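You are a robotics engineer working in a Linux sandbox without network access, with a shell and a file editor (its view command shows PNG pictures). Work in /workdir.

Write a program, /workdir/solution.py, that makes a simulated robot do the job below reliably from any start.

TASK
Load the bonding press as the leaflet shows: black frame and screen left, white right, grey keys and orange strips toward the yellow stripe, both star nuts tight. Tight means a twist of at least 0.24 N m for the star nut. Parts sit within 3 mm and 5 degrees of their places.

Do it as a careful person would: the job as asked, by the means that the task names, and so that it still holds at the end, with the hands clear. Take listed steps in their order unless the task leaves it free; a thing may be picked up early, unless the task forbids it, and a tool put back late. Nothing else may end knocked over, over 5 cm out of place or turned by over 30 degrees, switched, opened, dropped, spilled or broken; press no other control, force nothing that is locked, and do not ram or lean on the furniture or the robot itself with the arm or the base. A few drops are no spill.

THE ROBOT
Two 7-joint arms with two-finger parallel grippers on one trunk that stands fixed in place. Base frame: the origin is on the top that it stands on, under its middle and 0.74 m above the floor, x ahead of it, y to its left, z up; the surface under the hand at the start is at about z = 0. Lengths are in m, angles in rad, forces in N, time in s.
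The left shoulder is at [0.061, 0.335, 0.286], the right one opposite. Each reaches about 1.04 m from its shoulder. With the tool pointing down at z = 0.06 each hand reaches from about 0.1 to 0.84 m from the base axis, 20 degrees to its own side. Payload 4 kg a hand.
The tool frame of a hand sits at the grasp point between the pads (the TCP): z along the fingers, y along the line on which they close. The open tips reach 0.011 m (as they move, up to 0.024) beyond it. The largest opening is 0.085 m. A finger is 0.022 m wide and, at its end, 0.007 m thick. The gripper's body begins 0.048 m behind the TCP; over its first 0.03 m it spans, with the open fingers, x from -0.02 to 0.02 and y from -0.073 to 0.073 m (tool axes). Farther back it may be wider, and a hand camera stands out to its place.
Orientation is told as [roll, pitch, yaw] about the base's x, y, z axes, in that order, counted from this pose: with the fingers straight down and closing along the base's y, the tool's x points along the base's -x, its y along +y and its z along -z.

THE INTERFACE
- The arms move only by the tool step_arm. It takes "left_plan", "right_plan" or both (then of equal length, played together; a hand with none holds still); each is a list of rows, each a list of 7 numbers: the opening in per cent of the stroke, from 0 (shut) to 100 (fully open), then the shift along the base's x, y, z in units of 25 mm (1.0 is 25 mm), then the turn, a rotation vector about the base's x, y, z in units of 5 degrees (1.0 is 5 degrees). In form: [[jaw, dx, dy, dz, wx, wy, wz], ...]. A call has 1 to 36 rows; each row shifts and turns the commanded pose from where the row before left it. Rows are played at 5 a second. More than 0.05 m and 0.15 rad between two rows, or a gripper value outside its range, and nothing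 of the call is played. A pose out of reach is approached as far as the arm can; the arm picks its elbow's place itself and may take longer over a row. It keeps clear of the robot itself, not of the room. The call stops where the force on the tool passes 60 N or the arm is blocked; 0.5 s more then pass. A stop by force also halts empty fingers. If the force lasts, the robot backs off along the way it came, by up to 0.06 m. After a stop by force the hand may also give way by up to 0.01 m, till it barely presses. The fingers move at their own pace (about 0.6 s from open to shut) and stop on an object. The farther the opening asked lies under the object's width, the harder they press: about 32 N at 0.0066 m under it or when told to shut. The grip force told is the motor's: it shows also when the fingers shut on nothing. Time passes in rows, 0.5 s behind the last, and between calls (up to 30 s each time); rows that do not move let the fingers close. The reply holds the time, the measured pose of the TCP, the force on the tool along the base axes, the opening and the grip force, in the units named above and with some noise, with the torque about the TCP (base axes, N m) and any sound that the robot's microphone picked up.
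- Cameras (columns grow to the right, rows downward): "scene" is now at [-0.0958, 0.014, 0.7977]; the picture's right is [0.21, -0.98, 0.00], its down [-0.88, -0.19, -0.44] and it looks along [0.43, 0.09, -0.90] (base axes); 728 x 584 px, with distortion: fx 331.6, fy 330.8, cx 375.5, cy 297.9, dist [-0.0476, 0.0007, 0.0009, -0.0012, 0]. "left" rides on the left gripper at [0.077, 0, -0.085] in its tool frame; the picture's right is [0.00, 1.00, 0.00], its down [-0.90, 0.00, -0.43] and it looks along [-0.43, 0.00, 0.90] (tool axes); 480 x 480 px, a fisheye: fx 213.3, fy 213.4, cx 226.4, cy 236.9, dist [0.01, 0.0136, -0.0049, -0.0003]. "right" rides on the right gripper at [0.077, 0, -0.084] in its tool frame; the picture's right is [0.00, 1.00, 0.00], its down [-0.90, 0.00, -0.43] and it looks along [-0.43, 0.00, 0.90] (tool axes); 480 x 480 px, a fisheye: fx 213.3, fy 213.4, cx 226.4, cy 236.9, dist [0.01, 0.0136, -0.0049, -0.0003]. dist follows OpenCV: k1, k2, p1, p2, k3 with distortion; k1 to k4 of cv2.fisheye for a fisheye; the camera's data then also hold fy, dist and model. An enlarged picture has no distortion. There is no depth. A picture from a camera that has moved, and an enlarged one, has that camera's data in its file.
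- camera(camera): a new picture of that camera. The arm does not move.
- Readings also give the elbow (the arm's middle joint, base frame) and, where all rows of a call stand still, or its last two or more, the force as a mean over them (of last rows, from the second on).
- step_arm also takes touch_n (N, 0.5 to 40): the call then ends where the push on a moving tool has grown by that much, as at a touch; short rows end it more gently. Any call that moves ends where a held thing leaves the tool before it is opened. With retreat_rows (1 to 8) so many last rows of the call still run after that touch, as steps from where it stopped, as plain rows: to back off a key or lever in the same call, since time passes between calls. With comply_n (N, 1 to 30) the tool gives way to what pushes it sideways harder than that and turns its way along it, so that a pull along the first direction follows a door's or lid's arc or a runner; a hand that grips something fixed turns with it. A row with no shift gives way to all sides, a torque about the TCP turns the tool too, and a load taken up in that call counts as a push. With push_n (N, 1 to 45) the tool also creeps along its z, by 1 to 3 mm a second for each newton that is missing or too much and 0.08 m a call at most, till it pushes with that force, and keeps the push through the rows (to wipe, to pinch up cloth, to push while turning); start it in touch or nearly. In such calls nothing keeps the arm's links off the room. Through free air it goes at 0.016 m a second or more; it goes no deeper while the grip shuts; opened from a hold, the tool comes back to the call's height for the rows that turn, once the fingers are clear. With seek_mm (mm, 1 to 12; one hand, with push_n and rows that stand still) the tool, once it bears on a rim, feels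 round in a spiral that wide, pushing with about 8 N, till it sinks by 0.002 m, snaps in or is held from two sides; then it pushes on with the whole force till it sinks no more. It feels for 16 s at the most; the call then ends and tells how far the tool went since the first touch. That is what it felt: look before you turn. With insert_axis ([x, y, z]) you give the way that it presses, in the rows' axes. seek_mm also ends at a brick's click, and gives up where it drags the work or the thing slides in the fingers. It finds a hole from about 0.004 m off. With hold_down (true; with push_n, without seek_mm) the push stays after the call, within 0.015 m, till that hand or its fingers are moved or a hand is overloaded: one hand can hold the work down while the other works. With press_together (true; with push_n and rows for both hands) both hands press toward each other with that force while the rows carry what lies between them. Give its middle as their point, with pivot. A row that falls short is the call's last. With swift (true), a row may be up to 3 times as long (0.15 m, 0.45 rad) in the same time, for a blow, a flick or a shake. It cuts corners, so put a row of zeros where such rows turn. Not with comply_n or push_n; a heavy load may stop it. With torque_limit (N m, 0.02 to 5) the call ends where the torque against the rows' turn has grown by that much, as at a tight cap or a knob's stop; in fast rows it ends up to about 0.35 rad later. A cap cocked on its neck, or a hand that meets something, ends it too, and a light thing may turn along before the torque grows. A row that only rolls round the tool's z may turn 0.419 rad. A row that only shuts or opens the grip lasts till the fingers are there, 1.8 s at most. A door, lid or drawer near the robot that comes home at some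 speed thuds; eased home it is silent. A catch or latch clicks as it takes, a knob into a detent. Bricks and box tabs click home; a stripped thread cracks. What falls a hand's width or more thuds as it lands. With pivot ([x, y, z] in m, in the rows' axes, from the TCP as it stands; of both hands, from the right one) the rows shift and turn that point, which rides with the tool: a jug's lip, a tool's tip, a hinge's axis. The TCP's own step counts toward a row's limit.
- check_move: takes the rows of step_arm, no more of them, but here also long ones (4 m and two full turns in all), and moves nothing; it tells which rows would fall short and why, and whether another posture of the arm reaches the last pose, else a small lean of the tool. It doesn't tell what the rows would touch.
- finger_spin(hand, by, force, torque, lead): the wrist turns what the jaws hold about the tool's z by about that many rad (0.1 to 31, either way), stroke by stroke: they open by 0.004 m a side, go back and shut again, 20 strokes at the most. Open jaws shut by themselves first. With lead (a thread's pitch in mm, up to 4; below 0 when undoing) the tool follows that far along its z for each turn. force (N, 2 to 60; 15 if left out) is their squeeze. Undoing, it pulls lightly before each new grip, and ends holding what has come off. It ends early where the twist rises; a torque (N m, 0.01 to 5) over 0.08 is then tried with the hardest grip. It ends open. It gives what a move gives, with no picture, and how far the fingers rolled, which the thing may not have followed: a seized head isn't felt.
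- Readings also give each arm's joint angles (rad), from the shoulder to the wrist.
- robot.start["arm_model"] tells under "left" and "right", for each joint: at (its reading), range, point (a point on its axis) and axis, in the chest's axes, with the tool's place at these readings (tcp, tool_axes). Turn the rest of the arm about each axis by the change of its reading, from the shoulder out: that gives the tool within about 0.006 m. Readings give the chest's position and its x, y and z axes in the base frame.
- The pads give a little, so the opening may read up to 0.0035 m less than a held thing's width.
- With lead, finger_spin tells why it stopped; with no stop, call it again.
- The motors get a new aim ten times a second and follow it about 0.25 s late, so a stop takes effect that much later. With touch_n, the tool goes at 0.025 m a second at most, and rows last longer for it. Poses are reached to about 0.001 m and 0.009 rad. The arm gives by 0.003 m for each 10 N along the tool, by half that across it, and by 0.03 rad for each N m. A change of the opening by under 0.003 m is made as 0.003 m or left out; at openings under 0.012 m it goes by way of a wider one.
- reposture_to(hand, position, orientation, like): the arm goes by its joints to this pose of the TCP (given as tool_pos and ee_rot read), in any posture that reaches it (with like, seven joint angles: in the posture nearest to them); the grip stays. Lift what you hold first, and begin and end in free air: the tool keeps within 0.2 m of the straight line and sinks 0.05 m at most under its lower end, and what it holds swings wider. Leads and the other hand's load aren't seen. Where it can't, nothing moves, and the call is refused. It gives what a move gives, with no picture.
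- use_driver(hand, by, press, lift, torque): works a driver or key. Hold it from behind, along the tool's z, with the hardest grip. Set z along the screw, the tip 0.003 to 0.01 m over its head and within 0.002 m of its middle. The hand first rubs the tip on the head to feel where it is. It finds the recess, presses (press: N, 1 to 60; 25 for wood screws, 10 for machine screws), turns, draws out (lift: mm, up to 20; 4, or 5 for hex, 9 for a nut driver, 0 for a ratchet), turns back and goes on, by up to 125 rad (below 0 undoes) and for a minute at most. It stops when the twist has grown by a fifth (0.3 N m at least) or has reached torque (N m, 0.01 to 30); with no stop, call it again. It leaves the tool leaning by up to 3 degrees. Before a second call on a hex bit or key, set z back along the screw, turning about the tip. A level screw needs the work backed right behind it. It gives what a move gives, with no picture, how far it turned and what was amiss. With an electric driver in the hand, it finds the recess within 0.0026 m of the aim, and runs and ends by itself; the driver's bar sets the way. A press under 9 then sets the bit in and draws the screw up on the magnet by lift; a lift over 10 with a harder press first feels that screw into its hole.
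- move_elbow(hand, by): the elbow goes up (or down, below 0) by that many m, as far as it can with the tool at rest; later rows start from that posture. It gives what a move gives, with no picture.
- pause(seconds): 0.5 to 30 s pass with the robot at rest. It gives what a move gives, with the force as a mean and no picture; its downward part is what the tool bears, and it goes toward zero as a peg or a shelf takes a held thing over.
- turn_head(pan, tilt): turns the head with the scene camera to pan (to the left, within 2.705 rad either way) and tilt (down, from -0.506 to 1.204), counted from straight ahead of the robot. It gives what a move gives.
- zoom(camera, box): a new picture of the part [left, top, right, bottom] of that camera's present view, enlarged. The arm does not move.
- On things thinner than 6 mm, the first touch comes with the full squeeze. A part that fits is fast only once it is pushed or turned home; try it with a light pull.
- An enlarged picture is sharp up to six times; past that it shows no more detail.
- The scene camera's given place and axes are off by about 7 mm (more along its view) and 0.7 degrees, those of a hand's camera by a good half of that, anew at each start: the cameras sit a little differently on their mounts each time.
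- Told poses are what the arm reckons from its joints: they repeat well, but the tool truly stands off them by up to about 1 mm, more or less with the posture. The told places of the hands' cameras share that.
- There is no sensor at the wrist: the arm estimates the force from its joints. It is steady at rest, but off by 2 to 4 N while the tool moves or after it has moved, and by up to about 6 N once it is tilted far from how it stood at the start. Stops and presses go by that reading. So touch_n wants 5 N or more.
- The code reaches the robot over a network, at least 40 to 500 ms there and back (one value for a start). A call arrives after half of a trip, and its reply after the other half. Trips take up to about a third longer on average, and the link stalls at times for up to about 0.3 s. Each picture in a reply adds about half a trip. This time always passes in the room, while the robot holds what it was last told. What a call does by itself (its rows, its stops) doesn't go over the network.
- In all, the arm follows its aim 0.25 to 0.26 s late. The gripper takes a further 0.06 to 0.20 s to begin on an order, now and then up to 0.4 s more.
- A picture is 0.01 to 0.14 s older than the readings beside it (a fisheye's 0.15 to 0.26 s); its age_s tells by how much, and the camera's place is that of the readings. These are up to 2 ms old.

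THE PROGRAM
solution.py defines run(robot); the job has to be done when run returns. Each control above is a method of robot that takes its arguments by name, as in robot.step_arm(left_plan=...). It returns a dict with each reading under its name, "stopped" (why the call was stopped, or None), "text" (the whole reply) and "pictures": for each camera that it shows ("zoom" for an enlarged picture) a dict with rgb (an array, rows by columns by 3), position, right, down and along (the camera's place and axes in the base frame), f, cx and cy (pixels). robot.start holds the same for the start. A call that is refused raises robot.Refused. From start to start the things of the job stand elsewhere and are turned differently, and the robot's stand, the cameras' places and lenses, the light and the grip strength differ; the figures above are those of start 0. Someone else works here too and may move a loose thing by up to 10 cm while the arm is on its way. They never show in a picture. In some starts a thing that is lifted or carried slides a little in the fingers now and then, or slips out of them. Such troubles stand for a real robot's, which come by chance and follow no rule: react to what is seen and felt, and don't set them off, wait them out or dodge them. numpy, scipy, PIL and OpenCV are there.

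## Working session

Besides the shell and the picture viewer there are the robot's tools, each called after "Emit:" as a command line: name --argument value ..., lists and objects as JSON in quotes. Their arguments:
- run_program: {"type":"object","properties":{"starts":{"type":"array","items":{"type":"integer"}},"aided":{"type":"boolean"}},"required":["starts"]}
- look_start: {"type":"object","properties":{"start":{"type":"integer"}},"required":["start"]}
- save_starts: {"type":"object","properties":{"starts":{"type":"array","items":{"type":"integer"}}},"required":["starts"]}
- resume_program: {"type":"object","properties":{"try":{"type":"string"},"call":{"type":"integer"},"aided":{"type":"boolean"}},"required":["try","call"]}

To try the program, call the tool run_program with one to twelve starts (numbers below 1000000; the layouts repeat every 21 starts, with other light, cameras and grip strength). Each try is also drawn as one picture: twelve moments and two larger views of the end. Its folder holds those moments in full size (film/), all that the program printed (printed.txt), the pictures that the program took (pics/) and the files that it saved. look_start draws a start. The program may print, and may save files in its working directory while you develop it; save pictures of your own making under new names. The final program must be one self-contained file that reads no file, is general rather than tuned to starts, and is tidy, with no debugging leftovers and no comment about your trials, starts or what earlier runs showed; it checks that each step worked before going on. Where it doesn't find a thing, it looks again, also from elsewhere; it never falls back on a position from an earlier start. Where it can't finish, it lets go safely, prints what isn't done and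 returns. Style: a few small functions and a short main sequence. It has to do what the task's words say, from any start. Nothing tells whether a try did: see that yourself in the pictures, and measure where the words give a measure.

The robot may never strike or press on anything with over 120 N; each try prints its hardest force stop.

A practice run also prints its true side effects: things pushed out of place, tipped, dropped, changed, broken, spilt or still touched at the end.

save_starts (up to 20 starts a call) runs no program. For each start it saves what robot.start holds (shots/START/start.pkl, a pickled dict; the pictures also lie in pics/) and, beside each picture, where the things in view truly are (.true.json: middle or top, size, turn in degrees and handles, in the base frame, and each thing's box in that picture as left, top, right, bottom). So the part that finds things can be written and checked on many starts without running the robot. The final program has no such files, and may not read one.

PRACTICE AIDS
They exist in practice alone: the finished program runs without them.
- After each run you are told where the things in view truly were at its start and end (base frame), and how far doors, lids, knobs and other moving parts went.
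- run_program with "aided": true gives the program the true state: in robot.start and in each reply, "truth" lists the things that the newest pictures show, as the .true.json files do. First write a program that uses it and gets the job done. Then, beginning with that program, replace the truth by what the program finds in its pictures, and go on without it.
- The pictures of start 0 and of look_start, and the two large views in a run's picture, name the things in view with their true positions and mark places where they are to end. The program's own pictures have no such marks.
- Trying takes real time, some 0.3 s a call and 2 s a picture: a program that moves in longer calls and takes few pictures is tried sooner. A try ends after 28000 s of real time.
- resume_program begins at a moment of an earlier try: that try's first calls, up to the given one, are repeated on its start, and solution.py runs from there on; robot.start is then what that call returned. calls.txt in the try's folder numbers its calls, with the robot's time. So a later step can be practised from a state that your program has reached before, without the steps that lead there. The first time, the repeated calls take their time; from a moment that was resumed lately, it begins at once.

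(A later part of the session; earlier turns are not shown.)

```bash
cd /workdir && ls && wc -l src/*.py && cat build.sh && cat q.sh && cat dev.py
```

```text
ba.py
ba1.py
ba2.py
base0.py
build.sh
core.py
core_bak.py
dev.py
e1.py
ed.py
kin0.py
lg.py
meas0.py
meas1.py
mont.py
pics
q.sh
rect.py
runs
shots
show.sh
solution.py
src
src_020
start0
sum.py
t1.py
t10.py
t11.py
t12.py
t13.py
t14.py
t15.py
t2.py
t3.py
t4.py
t5.py
t6.py
t7.py
t8.py
t9.py
tplan.py
tv.py
tv2.py
view
x_bar.py
x_probe.py
x_tight.py
x_tq.py
   56 src/a_geom.py
  121 src/b_parts.py
  157 src/c_vision.py
  175 src/d_arm.py
  681 src/e_job.py
 1190 total
#!/bin/bash
cd /workdir
python3 - "$@" <<'P'
import glob,sys
parts=[open(f).read().strip('\n') for f in sorted(glob.glob('src/[a-z]_*.py'))]
s='\n\n\n'.join(parts)+'\n'
open('core.py','w').write(s)
for extra in sys.argv[1:]:
    s+='\n\n'+open(extra).read()
open('solution.py','w').write(s)
P
#!/bin/bash
# only the steps where something unusual happened
python3 sum.py $1 | python3 -c "
import sys,re
for l in sys.stdin:
    l=l.rstrip()
    if l.startswith('###'): print(l[:230]); continue
    if 'calibrated' in l: continue
    n=l.count('|'); m=re.search(r'@(\d+)',l)
    late='mould 1' in l and int(m[1])>115
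    if late or re.search(r'SLIP|GONE|NOGR|NODR|MOVED|!|res-|CRASH|REFUS|STOP|ih0\.[0-4]|la0\.[0-4]',l) or n!=1 and not ('nut' in l and n==2) or ('astray' in l and 'nut' not in l) or not re.search(r't0 \([^)]*\)$',l): print(re.sub(r' +',' ',l)[:${2:-330}])
"
# ---- development logging (not part of the final program)
import pickle as _pk, time as _tm, traceback as _tb, sys as _sys
np.set_printoptions(precision=2, suppress=True, linewidth=200)
_L = {"pics": [], "fits": []}
_now = [0.0, 0]
class _Proxy:
    def __init__(s, r): s._r = r; s.start = r.start; s.Refused = r.Refused
    def __getattr__(s, n):
        f = getattr(s._r, n)
        def call(**kw):
            try: r = f(**kw)
            except s._r.Refused as e:
                print("   REFUSED", n, e); raise
            _now[1] += 1
            _now[0] = r.get("time_s", _now[0])
            if n == "finger_spin":
                h = kw["hand"]; print("   SPIN", _now, r.get("fingers rolled"), r.get("strokes"), r[h + "_tool_pos"], r[h + "_joint angles"], r[h + "_torque"], r["stopped"])
            elif r.get("stopped") and "as much as was asked" not in r["stopped"]: print("   STOP", _now, n, r["stopped"][:230])
            elif r.get("stopped"):
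                h = "left" if "left_plan" in kw else "right"; print("      touch", _now, kw.get("touch_n"), r["stopped"][:18], "of", len(kw[h + "_plan"]), "z", r[h + "_tool_pos"][2], r[h + "_wrist_force"], _sys._getframe(3).f_code.co_name)
            _last[0] = r
            if r.get("truth") and n in ("camera", "zoom"): _truth[0] = r["truth"]
            for k in r:
                if "sound" in k or "heard" in k: print("   SOUND", _now, n, k, r[k])
                
            return r
        return call
_truth = [[]]
def _true(kind, T):
    w = kind.name.split()
    c = [t for t in _truth[0] if all(x in t["name"] for x in w) and "rest" not in t["name"] and "leaflet" not in t["name"]]
    if not c: return "truth ?"
    t = min(c, key=lambda t: norm(np.array(t["centre"]) * 1000 - T[:3, 3]))
    return f"truth {np.rint(np.array(t['centre']) * 1000).astype(int)} {t['yaw']} t{t['tilt']}"
_KEYS = set(); _last = [None]
_fit0 = fit
def fit(views, kind, start, leeway=FLAT, reach=5):
    T, q = _fit0(views, kind, start, leeway, reach)
    for v in views:
        if not hasattr(v, "idx"):
            v.idx = len(_L["pics"])
            _L["pics"].append(dict(lens={**v.lens, "rgb": cv2.imencode(".jpg", v.lens["rgb"], [1, 96, cv2.IMWRITE_JPEG_SAMPLING_FACTOR, cv2.IMWRITE_JPEG_SAMPLING_FACTOR_444])[1]}, T=v.T, solids=v.solids, call=_now[1]))
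    f = _sys._getframe(1); who = []
    while f and len(who) < 4: who.append(f.f_code.co_name); f = f.f_back
    _L["fits"].append(dict(v=[v.idx for v in views], kind=kind.name, start=start, leeway=leeway, reach=reach, T=T, q=q, who=who, call=_now[1]))
    return T, q
def _show(x):
    if isinstance(x, np.ndarray) and x.shape == (4, 4): return str(unpose(x))
    if isinstance(x, Plan): return f"<{x.arm.name} cost {x.cost:.0f} grip {unpose(x.grip @ DOWN)} to {unpose(x.place)[:4]}{'' if x.manner == 'carry' else ' ' + x.manner.upper()}>"
    if isinstance(x, Part): return f"<{x.kind.name} {unpose(x.T)}>"
    if isinstance(x, (Kind, Arm)): return x.name
    if isinstance(x, (list, tuple)): return "[" + ", ".join(map(_show, x)) + "]"
    if isinstance(x, View): return "view"
    return str(x)
def _trace(name, args=(), q=False):
    f = globals().get(name)
    if f is None: return
    def g(*a, **k):
        n = len(_L["fits"])
        r = f(*a, **k)
        qs = " q=%.2f/%d #%d" % (max(x["q"] for x in _L["fits"][n:]), len(_L["fits"]) - n, _L["fits"][-1]["v"][0]) if q and len(_L["fits"]) > n else ""
        if name == "inspect": qs += " " + _true(a[2].kind, a[2].T) + ("" if a[2].offset is None else " lies " + _show(inv(a[3]) @ a[2].offset))
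        if name == "look_at": qs += " " + _true(a[2].kind, a[2].T)
        if name == "resists": qs += " " + _true(NUT, a[1].T) + " " + str([round(float(unpose(f["T"])[3] % 60), 1) for f in _L["fits"][n:] if f["q"] > .55])
        if name == "bear_down": qs += " short %.1f" % (a[0].T[2, 3] - a[1][2, 3])
        if not (name == "detect" and not r): print(f" [{_now[1]}] {name}", *[_show(a[i]) for i in args], "->", _show(r) + qs)
        return r
    globals()[name] = g
for _n, _a, _q in [("detect", (1, 3), 1), ("route", (1,), 0), ("look_at", (2,), 1), ("approach", (), 0), ("grasp", (), 0), ("drag", (), 0), ("right", (), 0), ("in_hand", (), 1), ("sight", (), 1), ("set_in", (), 0), ("search", (1,), 0), ("inspect", (), 0), ("bear_down", (), 0), ("resists", (), 1)]: _trace(_n, _a, _q)
_cal0 = calibrate
def calibrate(bench):
    ms = [a.mount for a in bench.arms]; _cal0(bench); print("calibrated", *[unpose(inv(m) @ a.mount).round(1) for m, a in zip(ms, bench.arms)], unpose(bench.press)[[0, 1, 3]], [round(float(f["q"]), 2) for f in _L["fits"] if f["reach"] == 2])
_jaws0 = Arm.jaws
def _jaws(s, o):
    tq = s.reply[s.name + "_torque"][2]; _jaws0(s, o); print(f"      jaws {o:.0f}: width {s.width:.1f} squeeze {s.squeeze:.1f} z {s.T[2,3]:.1f} F", s.reply[s.name + "_wrist_force"], "tq before", tq)
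Arm.jaws = _jaws
_L["states"] = {}
_inst0 = install
def install(bench, kind, side):
    _L["states"][_now[1]] = dict(step=STEPS.index((kind, side)), press=bench.press, mounts=[a.mount for a in bench.arms], aims=[a.aim for a in bench.arms], openings=[a.opening for a in bench.arms],
        parts=[{**vars(p), "kind": p.kind.name} for p in bench.parts], start={k: bench.robot.start[k] for k in ("arm_model", "pictures")},
        extra={k: v for k, v in vars(bench).items() if k not in ("robot", "arms", "press", "parts", "fixed")})
    print("==", kind.name, side, "at call", _now)
    _inst0(bench, kind, side)
def _restore(robot, run, call):
    import glob
    st = _pk.load(open(glob.glob(f"/workdir/runs/{run}*/log.pkl")[0], "rb"))["states"][call]
    robot.start = {**robot.start, **st["start"]}
    _now[1] = call
    bench = Bench(robot); kinds = {k.name: k for k, _ in STEPS}
    bench.press = st["press"]; bench.parts = [Part(**{**p, "kind": kinds[p["kind"]]}) for p in st["parts"]]
    vars(bench).update(st["extra"])
    for a, m, aim, o in zip(bench.arms, st["mounts"], st["aims"], st["openings"]): a.mount, a.aim, a.opening = m, aim, o
    return bench, st["step"]
_B = []
_prep0 = prepare
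def prepare(bench):
    _B.append(bench); _prep0(bench)
def _after(robot): pass
_run0 = run
def run(robot):
    t = _tm.time(); _KEYS.update(robot.start)
    robot = _Proxy(robot)
    try: _run0(robot); _after(robot)
    except Exception: print("CRASH", _tb.format_exc())
    _pk.dump(_L, open("log.pkl", "wb"))
    print("END", _now, "real %.0f s" % (_tm.time() - t), "cpu %.0f" % _tm.process_time())
    print("\n" * 1500)
```

```bash
cd /workdir && cat src/a_geom.py src/b_parts.py
```

```text
"""Loads the bonding press in the leaflet's order: moulds, frames, screens, pads, blocks, bar, nuts.

Lengths are in mm and angles in degrees, except where the robot is spoken to. Poses are 4 x 4
matrices in the base frame. A part's origin is the middle of its underside and its x runs along
it, away from the keys or the orange strip; the press's x points away from the yellow stripe.
"""
import itertools
from dataclasses import dataclass

import cv2
import numpy as np
from numpy.linalg import inv, norm
from scipy.optimize import least_squares
from scipy.spatial.transform import Rotation


# ---------------------------------------------------------------- poses

def pose(x=0, y=0, z=0, yaw=0, pitch=0, roll=0):
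    T = np.eye(4)
    T[:3, :3] = Rotation.from_euler("xyz", [roll, pitch, yaw], degrees=True).as_matrix()
    T[:3, 3] = x, y, z
    return T


def unpose(T):
    """x, y, z, yaw, pitch, roll of a pose."""
    return np.r_[T[:3, 3], Rotation.from_matrix(T[:3, :3]).as_euler("xyz", degrees=True)[::-1]]


def apply(T, points):
    return np.asarray(points, float) @ T[:3, :3].T + T[:3, 3]


def raised(T, dz):
    return pose(z=dz) @ T


def wrap(angle, period=360):
    return (angle + period / 2) % period - period / 2


def apart(A, B):
    """Distance between two poses as seen from above."""
    return norm(A[:2, 3] - B[:2, 3])


def lean(T):
    return np.degrees(np.arccos(min(1, abs(T[2, 2]))))


def corners(box):
    return np.array(list(itertools.product(*np.reshape(box, (3, 2)))), float)


DOWN = pose(pitch=180)
# ---------------------------------------------------------------- the parts

LIGHT, DARK, EITHER = (1 / 3, 1 / 3, 1 / 3), (-1 / 3, -1 / 3, -1 / 3), (0, 0, 0)
GREEN, RED, BLUE, AMBER = (-.75, .7, -.4), (1, -.5, -.5), (-.7, 0, .7), (.6, .1, -.7)
NOT_GREEN = (.5, -1, .5)


def side(a, b, z, tone, drop=0, step=4):
    """Samples of an edge that has the part on its left: rows of point, outward normal, height
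    of the face below the edge, and the tone by which the inside differs from the outside."""
    a, b = np.array(a, float), np.array(b, float)
    n = max(2, round(norm(b - a) / step))
    dx, dy = (b - a) / norm(b - a)
    return [[*(a + (b - a) * (i + .5) / n), z, dy, -dx, 0, drop, *tone] for i in range(n)]


def rect(x0, x1, y0, y1, z, tone, drop=0, step=4, trim=1):
    ends = [((x0 + trim, y0), (x1 - trim, y0)), ((x1, y0 + trim), (x1, y1 - trim)),
            ((x1 - trim, y1), (x0 + trim, y1)), ((x0, y1 - trim), (x0, y0 + trim))]
    return [row for a, b in ends if np.dot(np.subtract(b, a), np.subtract(b, a)) > 1
            for row in side(a, b, z, tone, drop, step)]


def ring(x, y, r, z, tone, n=12, drop=0, lobe=0):
    a = (np.arange(n) + .5) * 2 * np.pi / n
    radius, slope = r + lobe * np.cos(6 * a), -6 * lobe * np.sin(6 * a)
    out = a - np.arctan2(slope, radius)
    return [[x + q * np.cos(b), y + q * np.sin(b), z, np.cos(c), np.sin(c), 0, drop, *tone]
            for q, b, c in zip(radius, a, out)]


def fourfold(rows):
    """The rows together with their mirror images in x and y."""
    return [list(np.multiply(row, [sx, sy, 1, sx, sy, 1, 1, 1, 1, 1]))
            for sx in (1, -1) for sy in (1, -1) for row in rows]


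def frame_edges(white, close):
    """From close by the metal plate may mirror a lamp, so there the strip tells black from white."""
    marks = DARK if white else LIGHT
    strip = AMBER if not close else (.1, -.4, -.6) if white else (.8, .2, 0)
    return (rect(-56.6, -44.4, -18.2, 18.2, 5, strip, step=2 if close else 2.5) + ring(50.5, 13.1, 5.5, 5, marks)
            + rect(-40.5, 40.5, -21.25, 21.25, 5, EITHER if close else marks, step=7 if close else 4)
            + (rect(-61.9, 61.9, -29.35, 29.35, 6.4, LIGHT, 6.4, step=12, trim=8) if white else []))


def screen_edges(white):
    marks = DARK if white else LIGHT
    return ([row for y in (-16, 0, 16) for row in rect(-54.6, -48.55, y - 4.55, y + 4.55, 4.2, marks, step=2)]
            + side((56, -11), (56, 11), 4.2, marks, step=2) + side((54.55, 11), (54.55, -11), 4.2, marks, step=2)
            + rect(-43, 45, -25, 25, 4.2, DARK if white else EITHER, step=6 if white else 12)
            + rect(-60, 60, -27.5, 27.5, 4, LIGHT if white else EITHER, 4, step=8 if white else 16, trim=6))


@dataclass(eq=False)
class Kind:
    """What the program knows about one kind of thing."""
    name: str
    edges: list
    boxes: list                 # its solid, as x0, x1, y0, y1, z0, z1
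    turn: float = 360           # the smallest turn that leaves it looking the same
    marks: list = None          # the edges by which it is spotted from afar, if they are others
    coarse: float = 3           # the size of its features from afar
    shown: float = .5           # the share of its edges that a picture should show
    contrast: float = .15       # the least that its edges usually show
    store: float = 0            # height of its underside where it is kept
    width: float = 0            # across the place where it is gripped
    pinch: float = 8            # how far under that width the jaws are sent
    tips: float = 0             # height of the fingertips over its underside in the grip
    slide: float = 0            # how far from its middle it may be gripped
    seat: float = 0             # height of its underside in the press
    entry: float = 0            # how far over the seat it first meets the press
    early: float = 0            # how far over the seat the hand's way down ends

    def __post_init__(self):
        self.edges = np.array(self.edges, float)
        self.marks = np.array([row for row in self.marks or self.edges if any(row[7:])], float)
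        self.hull = np.vstack([corners(box) for box in self.boxes])
        self.noun = self.name.split()[-1]


PLATE, POST, NEST = 16, 122.4, 52       # the press: height of its plate, y of its posts and of its moulds
PRESS = Kind("press",
             rect(-83, -74, -130.8, 130.8, PLATE, AMBER, step=6) + rect(-85, 85, -140, 140, PLATE, EITHER, step=5)
             + fourfold(ring(60, 126, 4.25, PLATE, EITHER)),
             [(-85, 85, -140, 140, 0, PLATE)]
             + [(-r, r, y - r, y + r, 0, top) for y in (POST, -POST) for r, top in ((8, 57), (4, 87))])
MOULD = Kind("mould",
             fourfold(side((36, 28.1), (0, 28.1), 8.2, GREEN, 8.2) + side((70.1, 0), (70.1, 10), 8.2, GREEN, 8.2)
                      + side((69, 36.1), (41, 36.1), 27.6, GREEN, 27.6, 3) + side((70.1, 13), (70.1, 35), 27.6, GREEN, 27.6, 3)
                      + side((40.2, 35.5), (40.2, 32), 27.6, GREEN, 27.6))
             + ring(40.1, 0, 3.2, 8.2, NOT_GREEN) + ring(-40.1, 0, 3.2, 8.2, NOT_GREEN),
             [(-70, 70, -28, 28, 0, 8)]
             + [(*sorted((sx * x, sx * 70)), *sorted((sy * y, sy * 36)), 0, 27.5)
                for sx in (1, -1) for sy in (1, -1) for x, y in ((40.3, 30), (62.5, 12))],
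             turn=180, coarse=4, contrast=.09, width=56, tips=1, slide=18, seat=PLATE, entry=6)
BLACK_FRAME, WHITE_FRAME = (
    Kind(name + " frame", frame_edges(name == "white", True), [(-61.5, 61.5, -29, 29, 0, 5)],
         marks=frame_edges(name == "white", False), coarse=2, contrast=.15,
         store=14, width=58, tips=-2, slide=18, seat=24, entry=20) for name in ("black", "white"))
BLACK_SCREEN, WHITE_SCREEN = (
    Kind(name + " screen", screen_edges(name == "white"), [(-60, 60, -27.5, 27.5, 0, 4)], coarse=1.5, contrast=.12,
         store=14, width=55, pinch=4, tips=-1, slide=18, seat=29, entry=15, early=2.4) for name in ("black", "white"))
PAD = Kind("pad", rect(-61, 61, -28.5, 28.5, 5, RED, 5, step=3, trim=2), [(-61, 61, -28.5, 28.5, 0, 5)],
           turn=180, contrast=.25, store=14, width=57, pinch=4, tips=-.5, slide=18, seat=33, entry=11)
BLOCK = Kind("block", rect(-61, 61, -28.5, 28.5, 7, BLUE, 7, step=3, trim=2),
             [(-61, 61, -28.5, 28.5, 0, 7), (-20, 20, -12, 12, 7, 20)],
             turn=180, width=24, tips=9.5, seat=37.8, entry=6)
HOLES = ring(POST, 0, 5, 12, DARK, 24) + ring(-POST, 0, 5, 12, DARK, 24)
BAR = Kind("bar", fourfold(side((136, 12), (0, 12), 12, EITHER, step=8) + side((137, 0), (137, 11), 12, EITHER, step=1.5)) + HOLES,
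           [(-137, 137, -12, 12, 0, 12)], turn=180, marks=rect(-137, 137, -12, 12, 12, DARK, 12, step=8) + HOLES,
           shown=.7, contrast=.07, width=24, tips=3, seat=58, entry=29)
NUT = Kind("nut", ring(0, 0, 17, 18.9, DARK, 72, drop=10.7, lobe=2) + ring(0, 0, 4.3, 19.6, DARK, 20),
           [(-14, 14, -14, 14, 0, 19)], turn=60, contrast=.2, width=34, pinch=11, tips=7, seat=70, entry=17, early=8)
UPTURNED_NUT = Kind("upturned nut", ring(0, 0, 17, 11.6, DARK, 72, drop=10.7, lobe=2)
                    + ring(0, 0, 8.5, 19.6, EITHER, 36) + ring(0, 0, 4.3, 19.6, DARK, 20),
                    [(-14, 14, -14, 14, 0, 11), (-6, 6, -6, 6, 11, 19)],
                    turn=60, contrast=.12, width=17.5, tips=12.5, entry=4)
PRESS_WITH_MOULDS = Kind("loaded press",
                         [*PRESS.edges, *(row + [0, y, PLATE, *[0] * 7] for y in (NEST, -NEST) for row in MOULD.edges)],
                         PRESS.boxes, contrast=.1)
```

```bash
cd /workdir && cat src/c_vision.py
```

```text
# ---------------------------------------------------------------- seeing

FLAT = (30, 30, .3, 15, .05, .05)       # leeway of a fit: x, y, z, yaw, pitch, roll


class View:
    """A picture with its camera's pose and the solids that may stand in its way."""

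    def __init__(self, picture, T=None, solids=()):
        self.lens, self.solids = picture, list(solids)
        self.rgb = cv2.GaussianBlur(picture["rgb"].astype(np.float32), (0, 0), .7)
        self.T = told_camera(picture) if T is None else T

    def project(self, points):
        p, c = self.lens, apply(inv(self.T), points)
        xy = c[:, :2] / np.maximum(c[:, 2:], 1)
        r = norm(xy, axis=1, keepdims=True) + 1e-9
        k = p.get("dist")
        if p.get("model") == "fisheye":
            t = np.arctan(r)
            xy = xy / r * t * np.polyval([*k[::-1], 1], np.minimum(t, 1.3) ** 2)
        elif k is not None:
            swap = xy[:, ::-1] * xy
            xy = (xy * np.polyval([k[4], k[1], k[0], 1], np.minimum(r, 1.8) ** 2)
                  + 2 * swap * [k[2], k[3]] + (r ** 2 + 2 * xy ** 2) * [k[3], k[2]])
        return xy * [p["f"], p.get("fy", p["f"])] + [p["cx"] - .5, p["cy"] - .5]

    def inside(self, uv, margin=4):
        h, w = self.rgb.shape[:2]
        ok = np.all((uv > margin) & (uv < [w - margin, h - margin]), axis=1)
        if self.lens.get("model") == "fisheye":
            ok &= norm(uv - [self.lens["cx"], self.lens["cy"]], axis=1) < .49 * w - margin
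        return ok

    def hidden(self, points, solids=()):
        out = np.zeros(len(points), bool)
        for T, box in [*self.solids, *solids]:
            eye = apply(inv(T), self.T[:3, 3])
            ray = apply(inv(T), points) - eye + 1e-9
            t = (np.reshape(box, (3, 2)).T[:, None] - eye) / ray
            enter, leave = t.min(0).max(1), t.max(0).min(1)
            out |= (enter < leave) & (enter > 0) & (enter < .99)
        return out

    def sample(self, uv):
        uv = uv.astype(np.float32)
        return cv2.remap(self.rgb, uv[..., 0], uv[..., 1], cv2.INTER_LINEAR, borderMode=cv2.BORDER_REPLICATE)

    def plan(self, area, z, cell):
        """The area (x0, x1, y0, y1) at height z as seen from above, and which cells are in sight."""
        x, y = np.meshgrid(np.arange(*area[:2], cell), np.arange(*area[2:], cell), indexing="ij")
        points = np.c_[x.ravel(), y.ravel(), np.full(x.size, z)]
        uv = self.project(points)
        return self.sample(uv.reshape(*x.shape, 2)), self.inside(uv).reshape(x.shape)


def told_camera(picture):
    T = np.eye(4)
    T[:3, :3] = Rotation.from_matrix(np.c_[picture["right"], picture["down"], picture["along"]]).as_matrix()
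    T[:3, 3] = np.multiply(picture["position"], 1000)
    return T


def solid(kind, T):
    return [(T, box) for box in kind.boxes]


def find_edges(view, kind, T, reach):
    """Looks within reach of each edge sample in sight for the edge in the picture. Gives the
    samples, their directions and offsets in pixels, pixels per mm and the edges' strengths."""
    points, out, drop, tone = np.split(kind.edges, [3, 6, 7], axis=1)
    facing = np.sum((apply(inv(T), view.T[:3, 3]) - points) * out, axis=1, keepdims=True) > 0
    points = points - facing * drop * [0, 0, 1]
    uv = view.project(apply(T, points))
    ok = view.inside(uv) & ~view.hidden(apply(T, points + .5 * out + [0, 0, .3]), solid(kind, T))
    if not ok.any():
        return None
    points, out, tone, uv = points[ok], out[ok], tone[ok], uv[ok]
    along = view.project(apply(T, points + .1 * np.cross([0, 0, 1], out))) - uv
    scale = norm(along, axis=1) * 10
    along /= norm(along, axis=1, keepdims=True)
    across = along[:, ::-1] * [1, -1]
    across *= np.sign(np.sum(across * (view.project(apply(T, points + .1 * out)) - uv), axis=1))[:, None]
    pitch = np.maximum(reach * scale, 2.5) / 10
    steps = np.arange(-12, 13) * pitch[:, None]
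    profile = np.mean([view.sample((uv + s * along * np.minimum(scale, 4)[:, None])[:, None]
                                   + steps[..., None] * across[:, None]) for s in (-.6, -.3, 0, .3, .6)], axis=0)
    jump = (profile[:, :-2] - profile[:, 2:]) / (profile.mean((1, 2)) + 25)[:, None, None]
    signed = np.einsum("nsc,nc->ns", jump, tone)
    answer = np.where(tone.any(axis=1)[:, None], signed, norm(jump, axis=2) / 1.7)
    answer /= np.minimum(pitch, 1)[:, None]
    peak = (answer[:, 1:-1] >= answer[:, :-2]) & (answer[:, 1:-1] > answer[:, 2:])
    merit = np.sqrt(np.maximum(answer[:, 1:-1], 0)) * peak * np.exp(-(np.arange(-10, 11) / 12) ** 2)
    rows, best = np.arange(len(uv)), merit.argmax(1) + 1
    a, b, c = (answer[rows, best + d] for d in (-1, 0, 1))
    offset = (best - 11 + np.clip((a - c) / (2 * np.minimum(a - 2 * b + c, -1e-9)), -1, 1)) * pitch
    return points, across, offset, scale, np.where(merit.max(1) > 0, b, 0)


def fit(views, kind, start, leeway=FLAT, reach=5):
    """Draws the pose onto the edges in the pictures. Gives it with the share of edges that match."""
    x, leeway = np.zeros(6), np.array(leeway, float)
    for reach in np.geomspace(reach, .6, 7):
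        T = start @ pose(*x)
        nudged = [start @ pose(*(x + d)) for d in np.eye(6) * .01]
        found = []
        for view in views:
            edges = find_edges(view, kind, T, reach)
            if edges:
                points, across, offset, scale, strength = edges
                uv = view.project(apply(T, points))
                J = np.transpose([np.sum((view.project(apply(N, points)) - uv) * across, 1) * 100 for N in nudged])
                found.append(np.c_[J, offset, scale, strength])
        if sum(map(len, found)) < .15 * len(kind.edges):
            return start, 0
        J, (offset, scale, strength) = np.vstack(found)[:, :6], np.vstack(found)[:, 6:].T
        step = np.zeros(6)
        for spread in (1, .6, .4, .3):
            miss = (offset - J @ step) / np.maximum(spread * reach * scale, .5)
            weight = strength ** 2 / (strength ** 2 + kind.contrast ** 2) / (1 + miss ** 2) ** 2
            step = np.linalg.solve((J.T * weight) @ J + np.diag(leeway ** -2.), (J.T * weight) @ offset - x / leeway ** 2)
        x += step
    match = (abs(offset - J @ step) < np.maximum(.8, .3 * scale)) * np.clip(2 * strength / kind.contrast - 1, 0, 1)
    return start @ pose(*x), match.sum() / max(len(match), kind.shown * len(kind.edges))


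def spot(view, kind, area, z, count=4):
    """The likeliest poses of a thing that lies flat at height z within the area."""
    cell = min(kind.coarse, 2.5)
    reach = np.abs(kind.hull[:, :2]).max()
    pad = int(norm(kind.hull[:, :2], axis=1).max() / cell) + 3
    origin = np.array(area[::2]) - pad * cell
    wide = np.add(area, np.array([-1, 1, -1, 1]) * pad * cell)
    rgb, seen = view.plan(wide, z + np.median(kind.marks[:, 2] - kind.marks[:, 6] / 2), cell)
    level = cv2.GaussianBlur(np.log(rgb + 25), (0, 0), .8 * kind.coarse / cell)
    gx, gy = (g * seen[..., None] * kind.coarse / cell for g in np.gradient(level, axis=(0, 1)))
    edges = kind.marks[np.linspace(0, len(kind.marks) - 1, 70).astype(int)]
    answers, (h, w) = {}, np.subtract(seen.shape, 2 * pad)
    best, best_yaw = np.zeros((h, w), np.int16), np.zeros((h, w))
    for yaw in np.linspace(0, kind.turn, int(kind.turn * reach / 100 / kind.coarse), endpoint=False):
        turn, total = pose(yaw=yaw), np.zeros((h, w), np.int16)
        for (i, j, _), (nx, ny, _), tone in zip(np.rint(apply(turn, edges[:, :3]) / cell).astype(int) + pad,
                                                apply(turn, edges[:, 3:6]), edges[:, 7:]):
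            key = (round(np.arctan2(ny, nx) * 8 / np.pi) % 16, *tone)
            if key not in answers:
                a = key[0] * np.pi / 8
                g = -(gx * np.float32(np.cos(a)) + gy * np.float32(np.sin(a))) @ tone.astype(np.float32)
                answers[key] = (100 * g / (abs(g) + .08)).astype(np.int16)
            total += answers[key][i:i + h, j:j + w]
        better = total > best
        best[better], best_yaw[better] = total[better], yaw
    poses = []
    for _ in range(count):
        i, j = np.unravel_index(best.argmax(), best.shape)
        poses.append(pose(*(origin + (np.array([i, j]) + pad) * cell), z, best_yaw[i, j]))
        cv2.circle(best, (int(j), int(i)), int(20 / cell), 0, -1)
    return poses
```

```bash
cd /workdir && cat src/d_arm.py
```

```text
# ---------------------------------------------------------------- an arm

STROKE, TRAVEL = 85.3, 135              # the largest opening; height of the tool on its ways
UPPER, FORE, HAND = 420.8, 314.3, 309.5


def tip_reach(opening):
    """How far the fingertips stand out past the tool's origin."""
    return 24.2 - .00272 * (opening - 16) ** 2


def hand_solid(T, opening):
    half, tip = opening / 2, tip_reach(opening)
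    finger = [(-11, 11, half, half + 7.5, tip - 38, tip), (-9, 9, half, half + 14, tip - 44, tip - 8),
              (-20, 20, half - 8, half + 10, -80, tip - 43), (-14, 14, half, half + 33, tip - 75, tip - 43)]
    mirrored = [(x0, x1, -y1, -y0, z0, z1) for x0, x1, y0, y1, z0, z1 in finger]
    body = [(-20, 20, -70, 70, -100, tip - 75), (-64, 40, -38, 38, -140, -66), (-48, 48, -48, 48, -360, -140),
            (60, 102, -18, 18, -125, -87), (40, 88, -47, 47, -200, -135)]
    return [(T, box) for box in finger + mirrored + body]


def gap(these, those):
    """The least distance between two sets of boxes, below 0 where they overlap."""
    def widest(a, b):
        points = np.array([apply(T, corners(box)) for T, box in b])
        local = np.array([apply(inv(T), points) for T, _ in a])
        limits = np.reshape([box for _, box in a], (-1, 1, 3, 2))
        return np.maximum(local.min(2) - limits[..., 1], limits[..., 0] - local.max(2)).max(2)
    return np.maximum(widest(these, those), widest(those, these).T).min()


class Arm:
    def __init__(self, robot, name):
        self.robot, self.name, self.sign = robot, name, 1 if name == "left" else -1
        start = robot.start
        points = np.array(start["arm_model"][name]["point"]) + start["chest position"]
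        self.shoulder = np.r_[points[0, :2], points[1, 2]] * 1000
        self.aim, self.opening = None, STROKE
        self.take(start)
        self.mount = inv(self.T) @ told_camera(robot.camera(camera=name)["pictures"][name])

    def take(self, reply):
        """Notes a reply's readings. Tells whether the call ran to its end."""
        roll, pitch, yaw = np.degrees(reply[self.name + "_ee_rot"])
        self.T = pose(*np.multiply(reply[self.name + "_tool_pos"], 1000), yaw, pitch, roll) @ DOWN
        self.joints = np.array(reply[self.name + "_joint angles"])
        self.width = reply[self.name + "_grip_width"] * 1000
        self.squeeze = reply[self.name + "_gripper_force"]
        self.reply = reply
        off = np.inf if self.aim is None else np.abs(unpose(inv(self.aim) @ self.T) / [.7, .7, .7, .45, .45, .45]).max()
        if off > 1:
            self.aim = self.T
        return not reply["stopped"]

    def wrist(self, T):
        return T[:3, 3] - HAND * T[:3, 2] - self.shoulder

    def posture(self, T):
        """Joint angles for a tool pose with the elbow up, and how freely the arm moves there (0 to 1)."""
        w = self.wrist(T)
        bearing = np.arctan2(w[1], w[0])
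        elbow = np.arccos(np.clip((w @ w - UPPER ** 2 - FORE ** 2) / (2 * UPPER * FORE), -1, 1))
        lift = np.arctan2(norm(w[:2]), w[2]) - np.arctan2(FORE * np.sin(elbow), UPPER + FORE * np.cos(elbow))
        W = Rotation.from_euler("ZY", [bearing, lift + elbow]).as_matrix().T @ T[:3, :3] * [-1, -1, 1]
        twist = np.arctan(W[1, 2] / (W[0, 2] + 1e-9))
        W = Rotation.from_euler("z", -twist).as_matrix() @ W
        bend, roll = np.arctan2(W[0, 2], W[2, 2]), np.arctan2(W[1, 0], W[1, 1])
        s = self.sign
        room = min((2.5 - elbow) / .12, (elbow - .3) / .5, (2.92 - abs(roll)) / .4, (1.95 - abs(bend)) / .2,
                   (1.2 - abs(twist)) / .5, (2 - abs(bearing)) / .2, 1)
        return np.array([-s * bearing, lift, 0, elbow, s * twist, bend, s * roll]), room

    def play(self, poses, **options):
        """Runs the tool through the poses, one row each."""
        for first in range(0, len(poses), 36):
            rows = []
            for T in poses[first:first + 36]:
                turn = Rotation.from_matrix(T[:3, :3] @ self.aim[:3, :3].T).as_rotvec(degrees=True)
                rows.append([100 * self.opening / STROKE, *(T - self.aim)[:3, 3] / 25, *turn / 5])
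                self.aim = T
            if not self.take(self.robot.step_arm(**{self.name + "_plan": np.array(rows).tolist()}, **options)):
                return False
        return True

    def line(self, goal, step=20, **options):
        """A straight move. Tells whether it got there."""
        start = self.aim
        turn = Rotation.from_matrix(goal[:3, :3] @ start[:3, :3].T).as_rotvec()
        n = int(max(norm((goal - start)[:3, 3]) / step, norm(turn) / .1)) + 1
        poses = []
        for t in np.arange(1, n + 1) / n:
            T = start + t * (goal - start)
            T[:3, :3] = Rotation.from_rotvec(t * turn).as_matrix() @ start[:3, :3]
            poses.append(T)
        return self.play(poses, **options) and self.at(goal)

    def at(self, goal):
        off = unpose(inv(goal) @ self.T)
        return norm(off[:3]) < 4 and norm(off[3:]) < 2

    def poised(self, goal):
        """Whether the tool is at the goal with the arm in the expected posture."""
        return self.at(goal) and np.abs(self.joints - self.posture(goal)[0]).max() < .6

    def way(self, start, goal):
        """Poses along a line that skirts the shoulder, turning the way round that the wrist allows."""
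        def split(T):
            axis = np.cross([0, 0, -1], T[:3, 2])
            tilt = axis * np.radians(lean(T)) / max(norm(axis), 1e-9)
            upright = Rotation.from_rotvec(-tilt).as_matrix() @ T[:3, :3]
            w = self.wrist(T)
            swivel = (np.arctan2(-upright[1, 0], -upright[0, 0]) - np.arctan2(w[1], w[0])) % (2 * np.pi)
            return np.r_[w[:2], T[2, 3], tilt, swivel]
        a, b = split(start), split(goal)
        nearest = min(260, norm(a[:2]), norm(b[:2]))
        poses = [start]
        for t in np.linspace(0, 1, 301)[1:]:
            x, y, z, *tilt, swivel = a + t * (b - a)
            T = pose(yaw=np.degrees(np.arctan2(y, x) + swivel)) @ DOWN
            T[:3, :3] = Rotation.from_rotvec(tilt).as_matrix() @ T[:3, :3]
            T[:2, 3] = np.multiply((x, y), max(1, nearest / np.hypot(x, y))) + self.shoulder[:2] + HAND * T[:2, 2]
            T[2, 3] = z
            step = inv(poses[-1]) @ T
            if t == 1 or norm(step[:3, 3]) > 28 or Rotation.from_matrix(step[:3, :3]).magnitude() > .11:
                poses.append(T)
        return poses[1:]

    def reposture(self, T):
        self.aim = T
        try:
            self.take(self.robot.reposture_to(
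                hand=self.name, position=(T[:3, 3] / 1000).tolist(), like=self.posture(T)[0].tolist(),
                orientation=np.radians(unpose(T @ DOWN)[:2:-1]).tolist()))
        except self.robot.Refused:
            self.aim = self.T

    def travel(self, goal, height=TRAVEL):
        """Up, across and down to the goal. Tells whether it got there."""
        if self.aim[2, 3] < height - 1 and not self.line(raised(self.aim, height - self.aim[2, 3])):
            return False
        over = raised(goal, max(0, height - goal[2, 3]))
        if not self.play(self.way(self.aim, over)):
            return False
        if not self.poised(over):
            self.reposture(over)
        return self.at(over) and (over[2, 3] == goal[2, 3] or self.line(goal))

    def jaws(self, opening):
        self.opening = float(np.clip(opening, 0, STROKE))
        self.play([self.aim] * 3)

    def holds(self, kind):
        return self.squeeze > 4 and -5.5 < self.width - kind.width < 4.5

    def view(self, solids=(), zoom=None):
        """The hand camera's picture, or its enlargement around the points given as zoom."""
        self.take(self.robot.pause(seconds=.5))
        if zoom is None:
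            picture = self.robot.camera(camera=self.name)["pictures"][self.name]
        else:
            picture = enlarge(self.robot, self.name, View(self.robot.start["pictures"][self.name], self.T @ self.mount), zoom)
        return View(picture, self.T @ self.mount, [*solids, *hand_solid(self.T, self.width)])


def enlarge(robot, camera, whole, points):
    uv, size = whole.project(points), np.array(whole.rgb.shape[1::-1])
    half = np.clip(np.max(np.ptp(uv, axis=0) / size) * .54, 1 / 12, .45) * size
    middle = np.clip((uv.min(0) + uv.max(0)) / 2, half, size - half)
    return robot.zoom(camera=camera, box=[int(v) for v in (*(middle - half), *(middle + half))])["pictures"]["zoom"]


def surround(kind, T, margin):
    """The corners of a thing's outline, widened by the margin."""
    low, high = kind.hull.min(0) - [margin, margin, 0], kind.hull.max(0) + [margin, margin, 0]
    return apply(T, corners(np.c_[low, high]))
```

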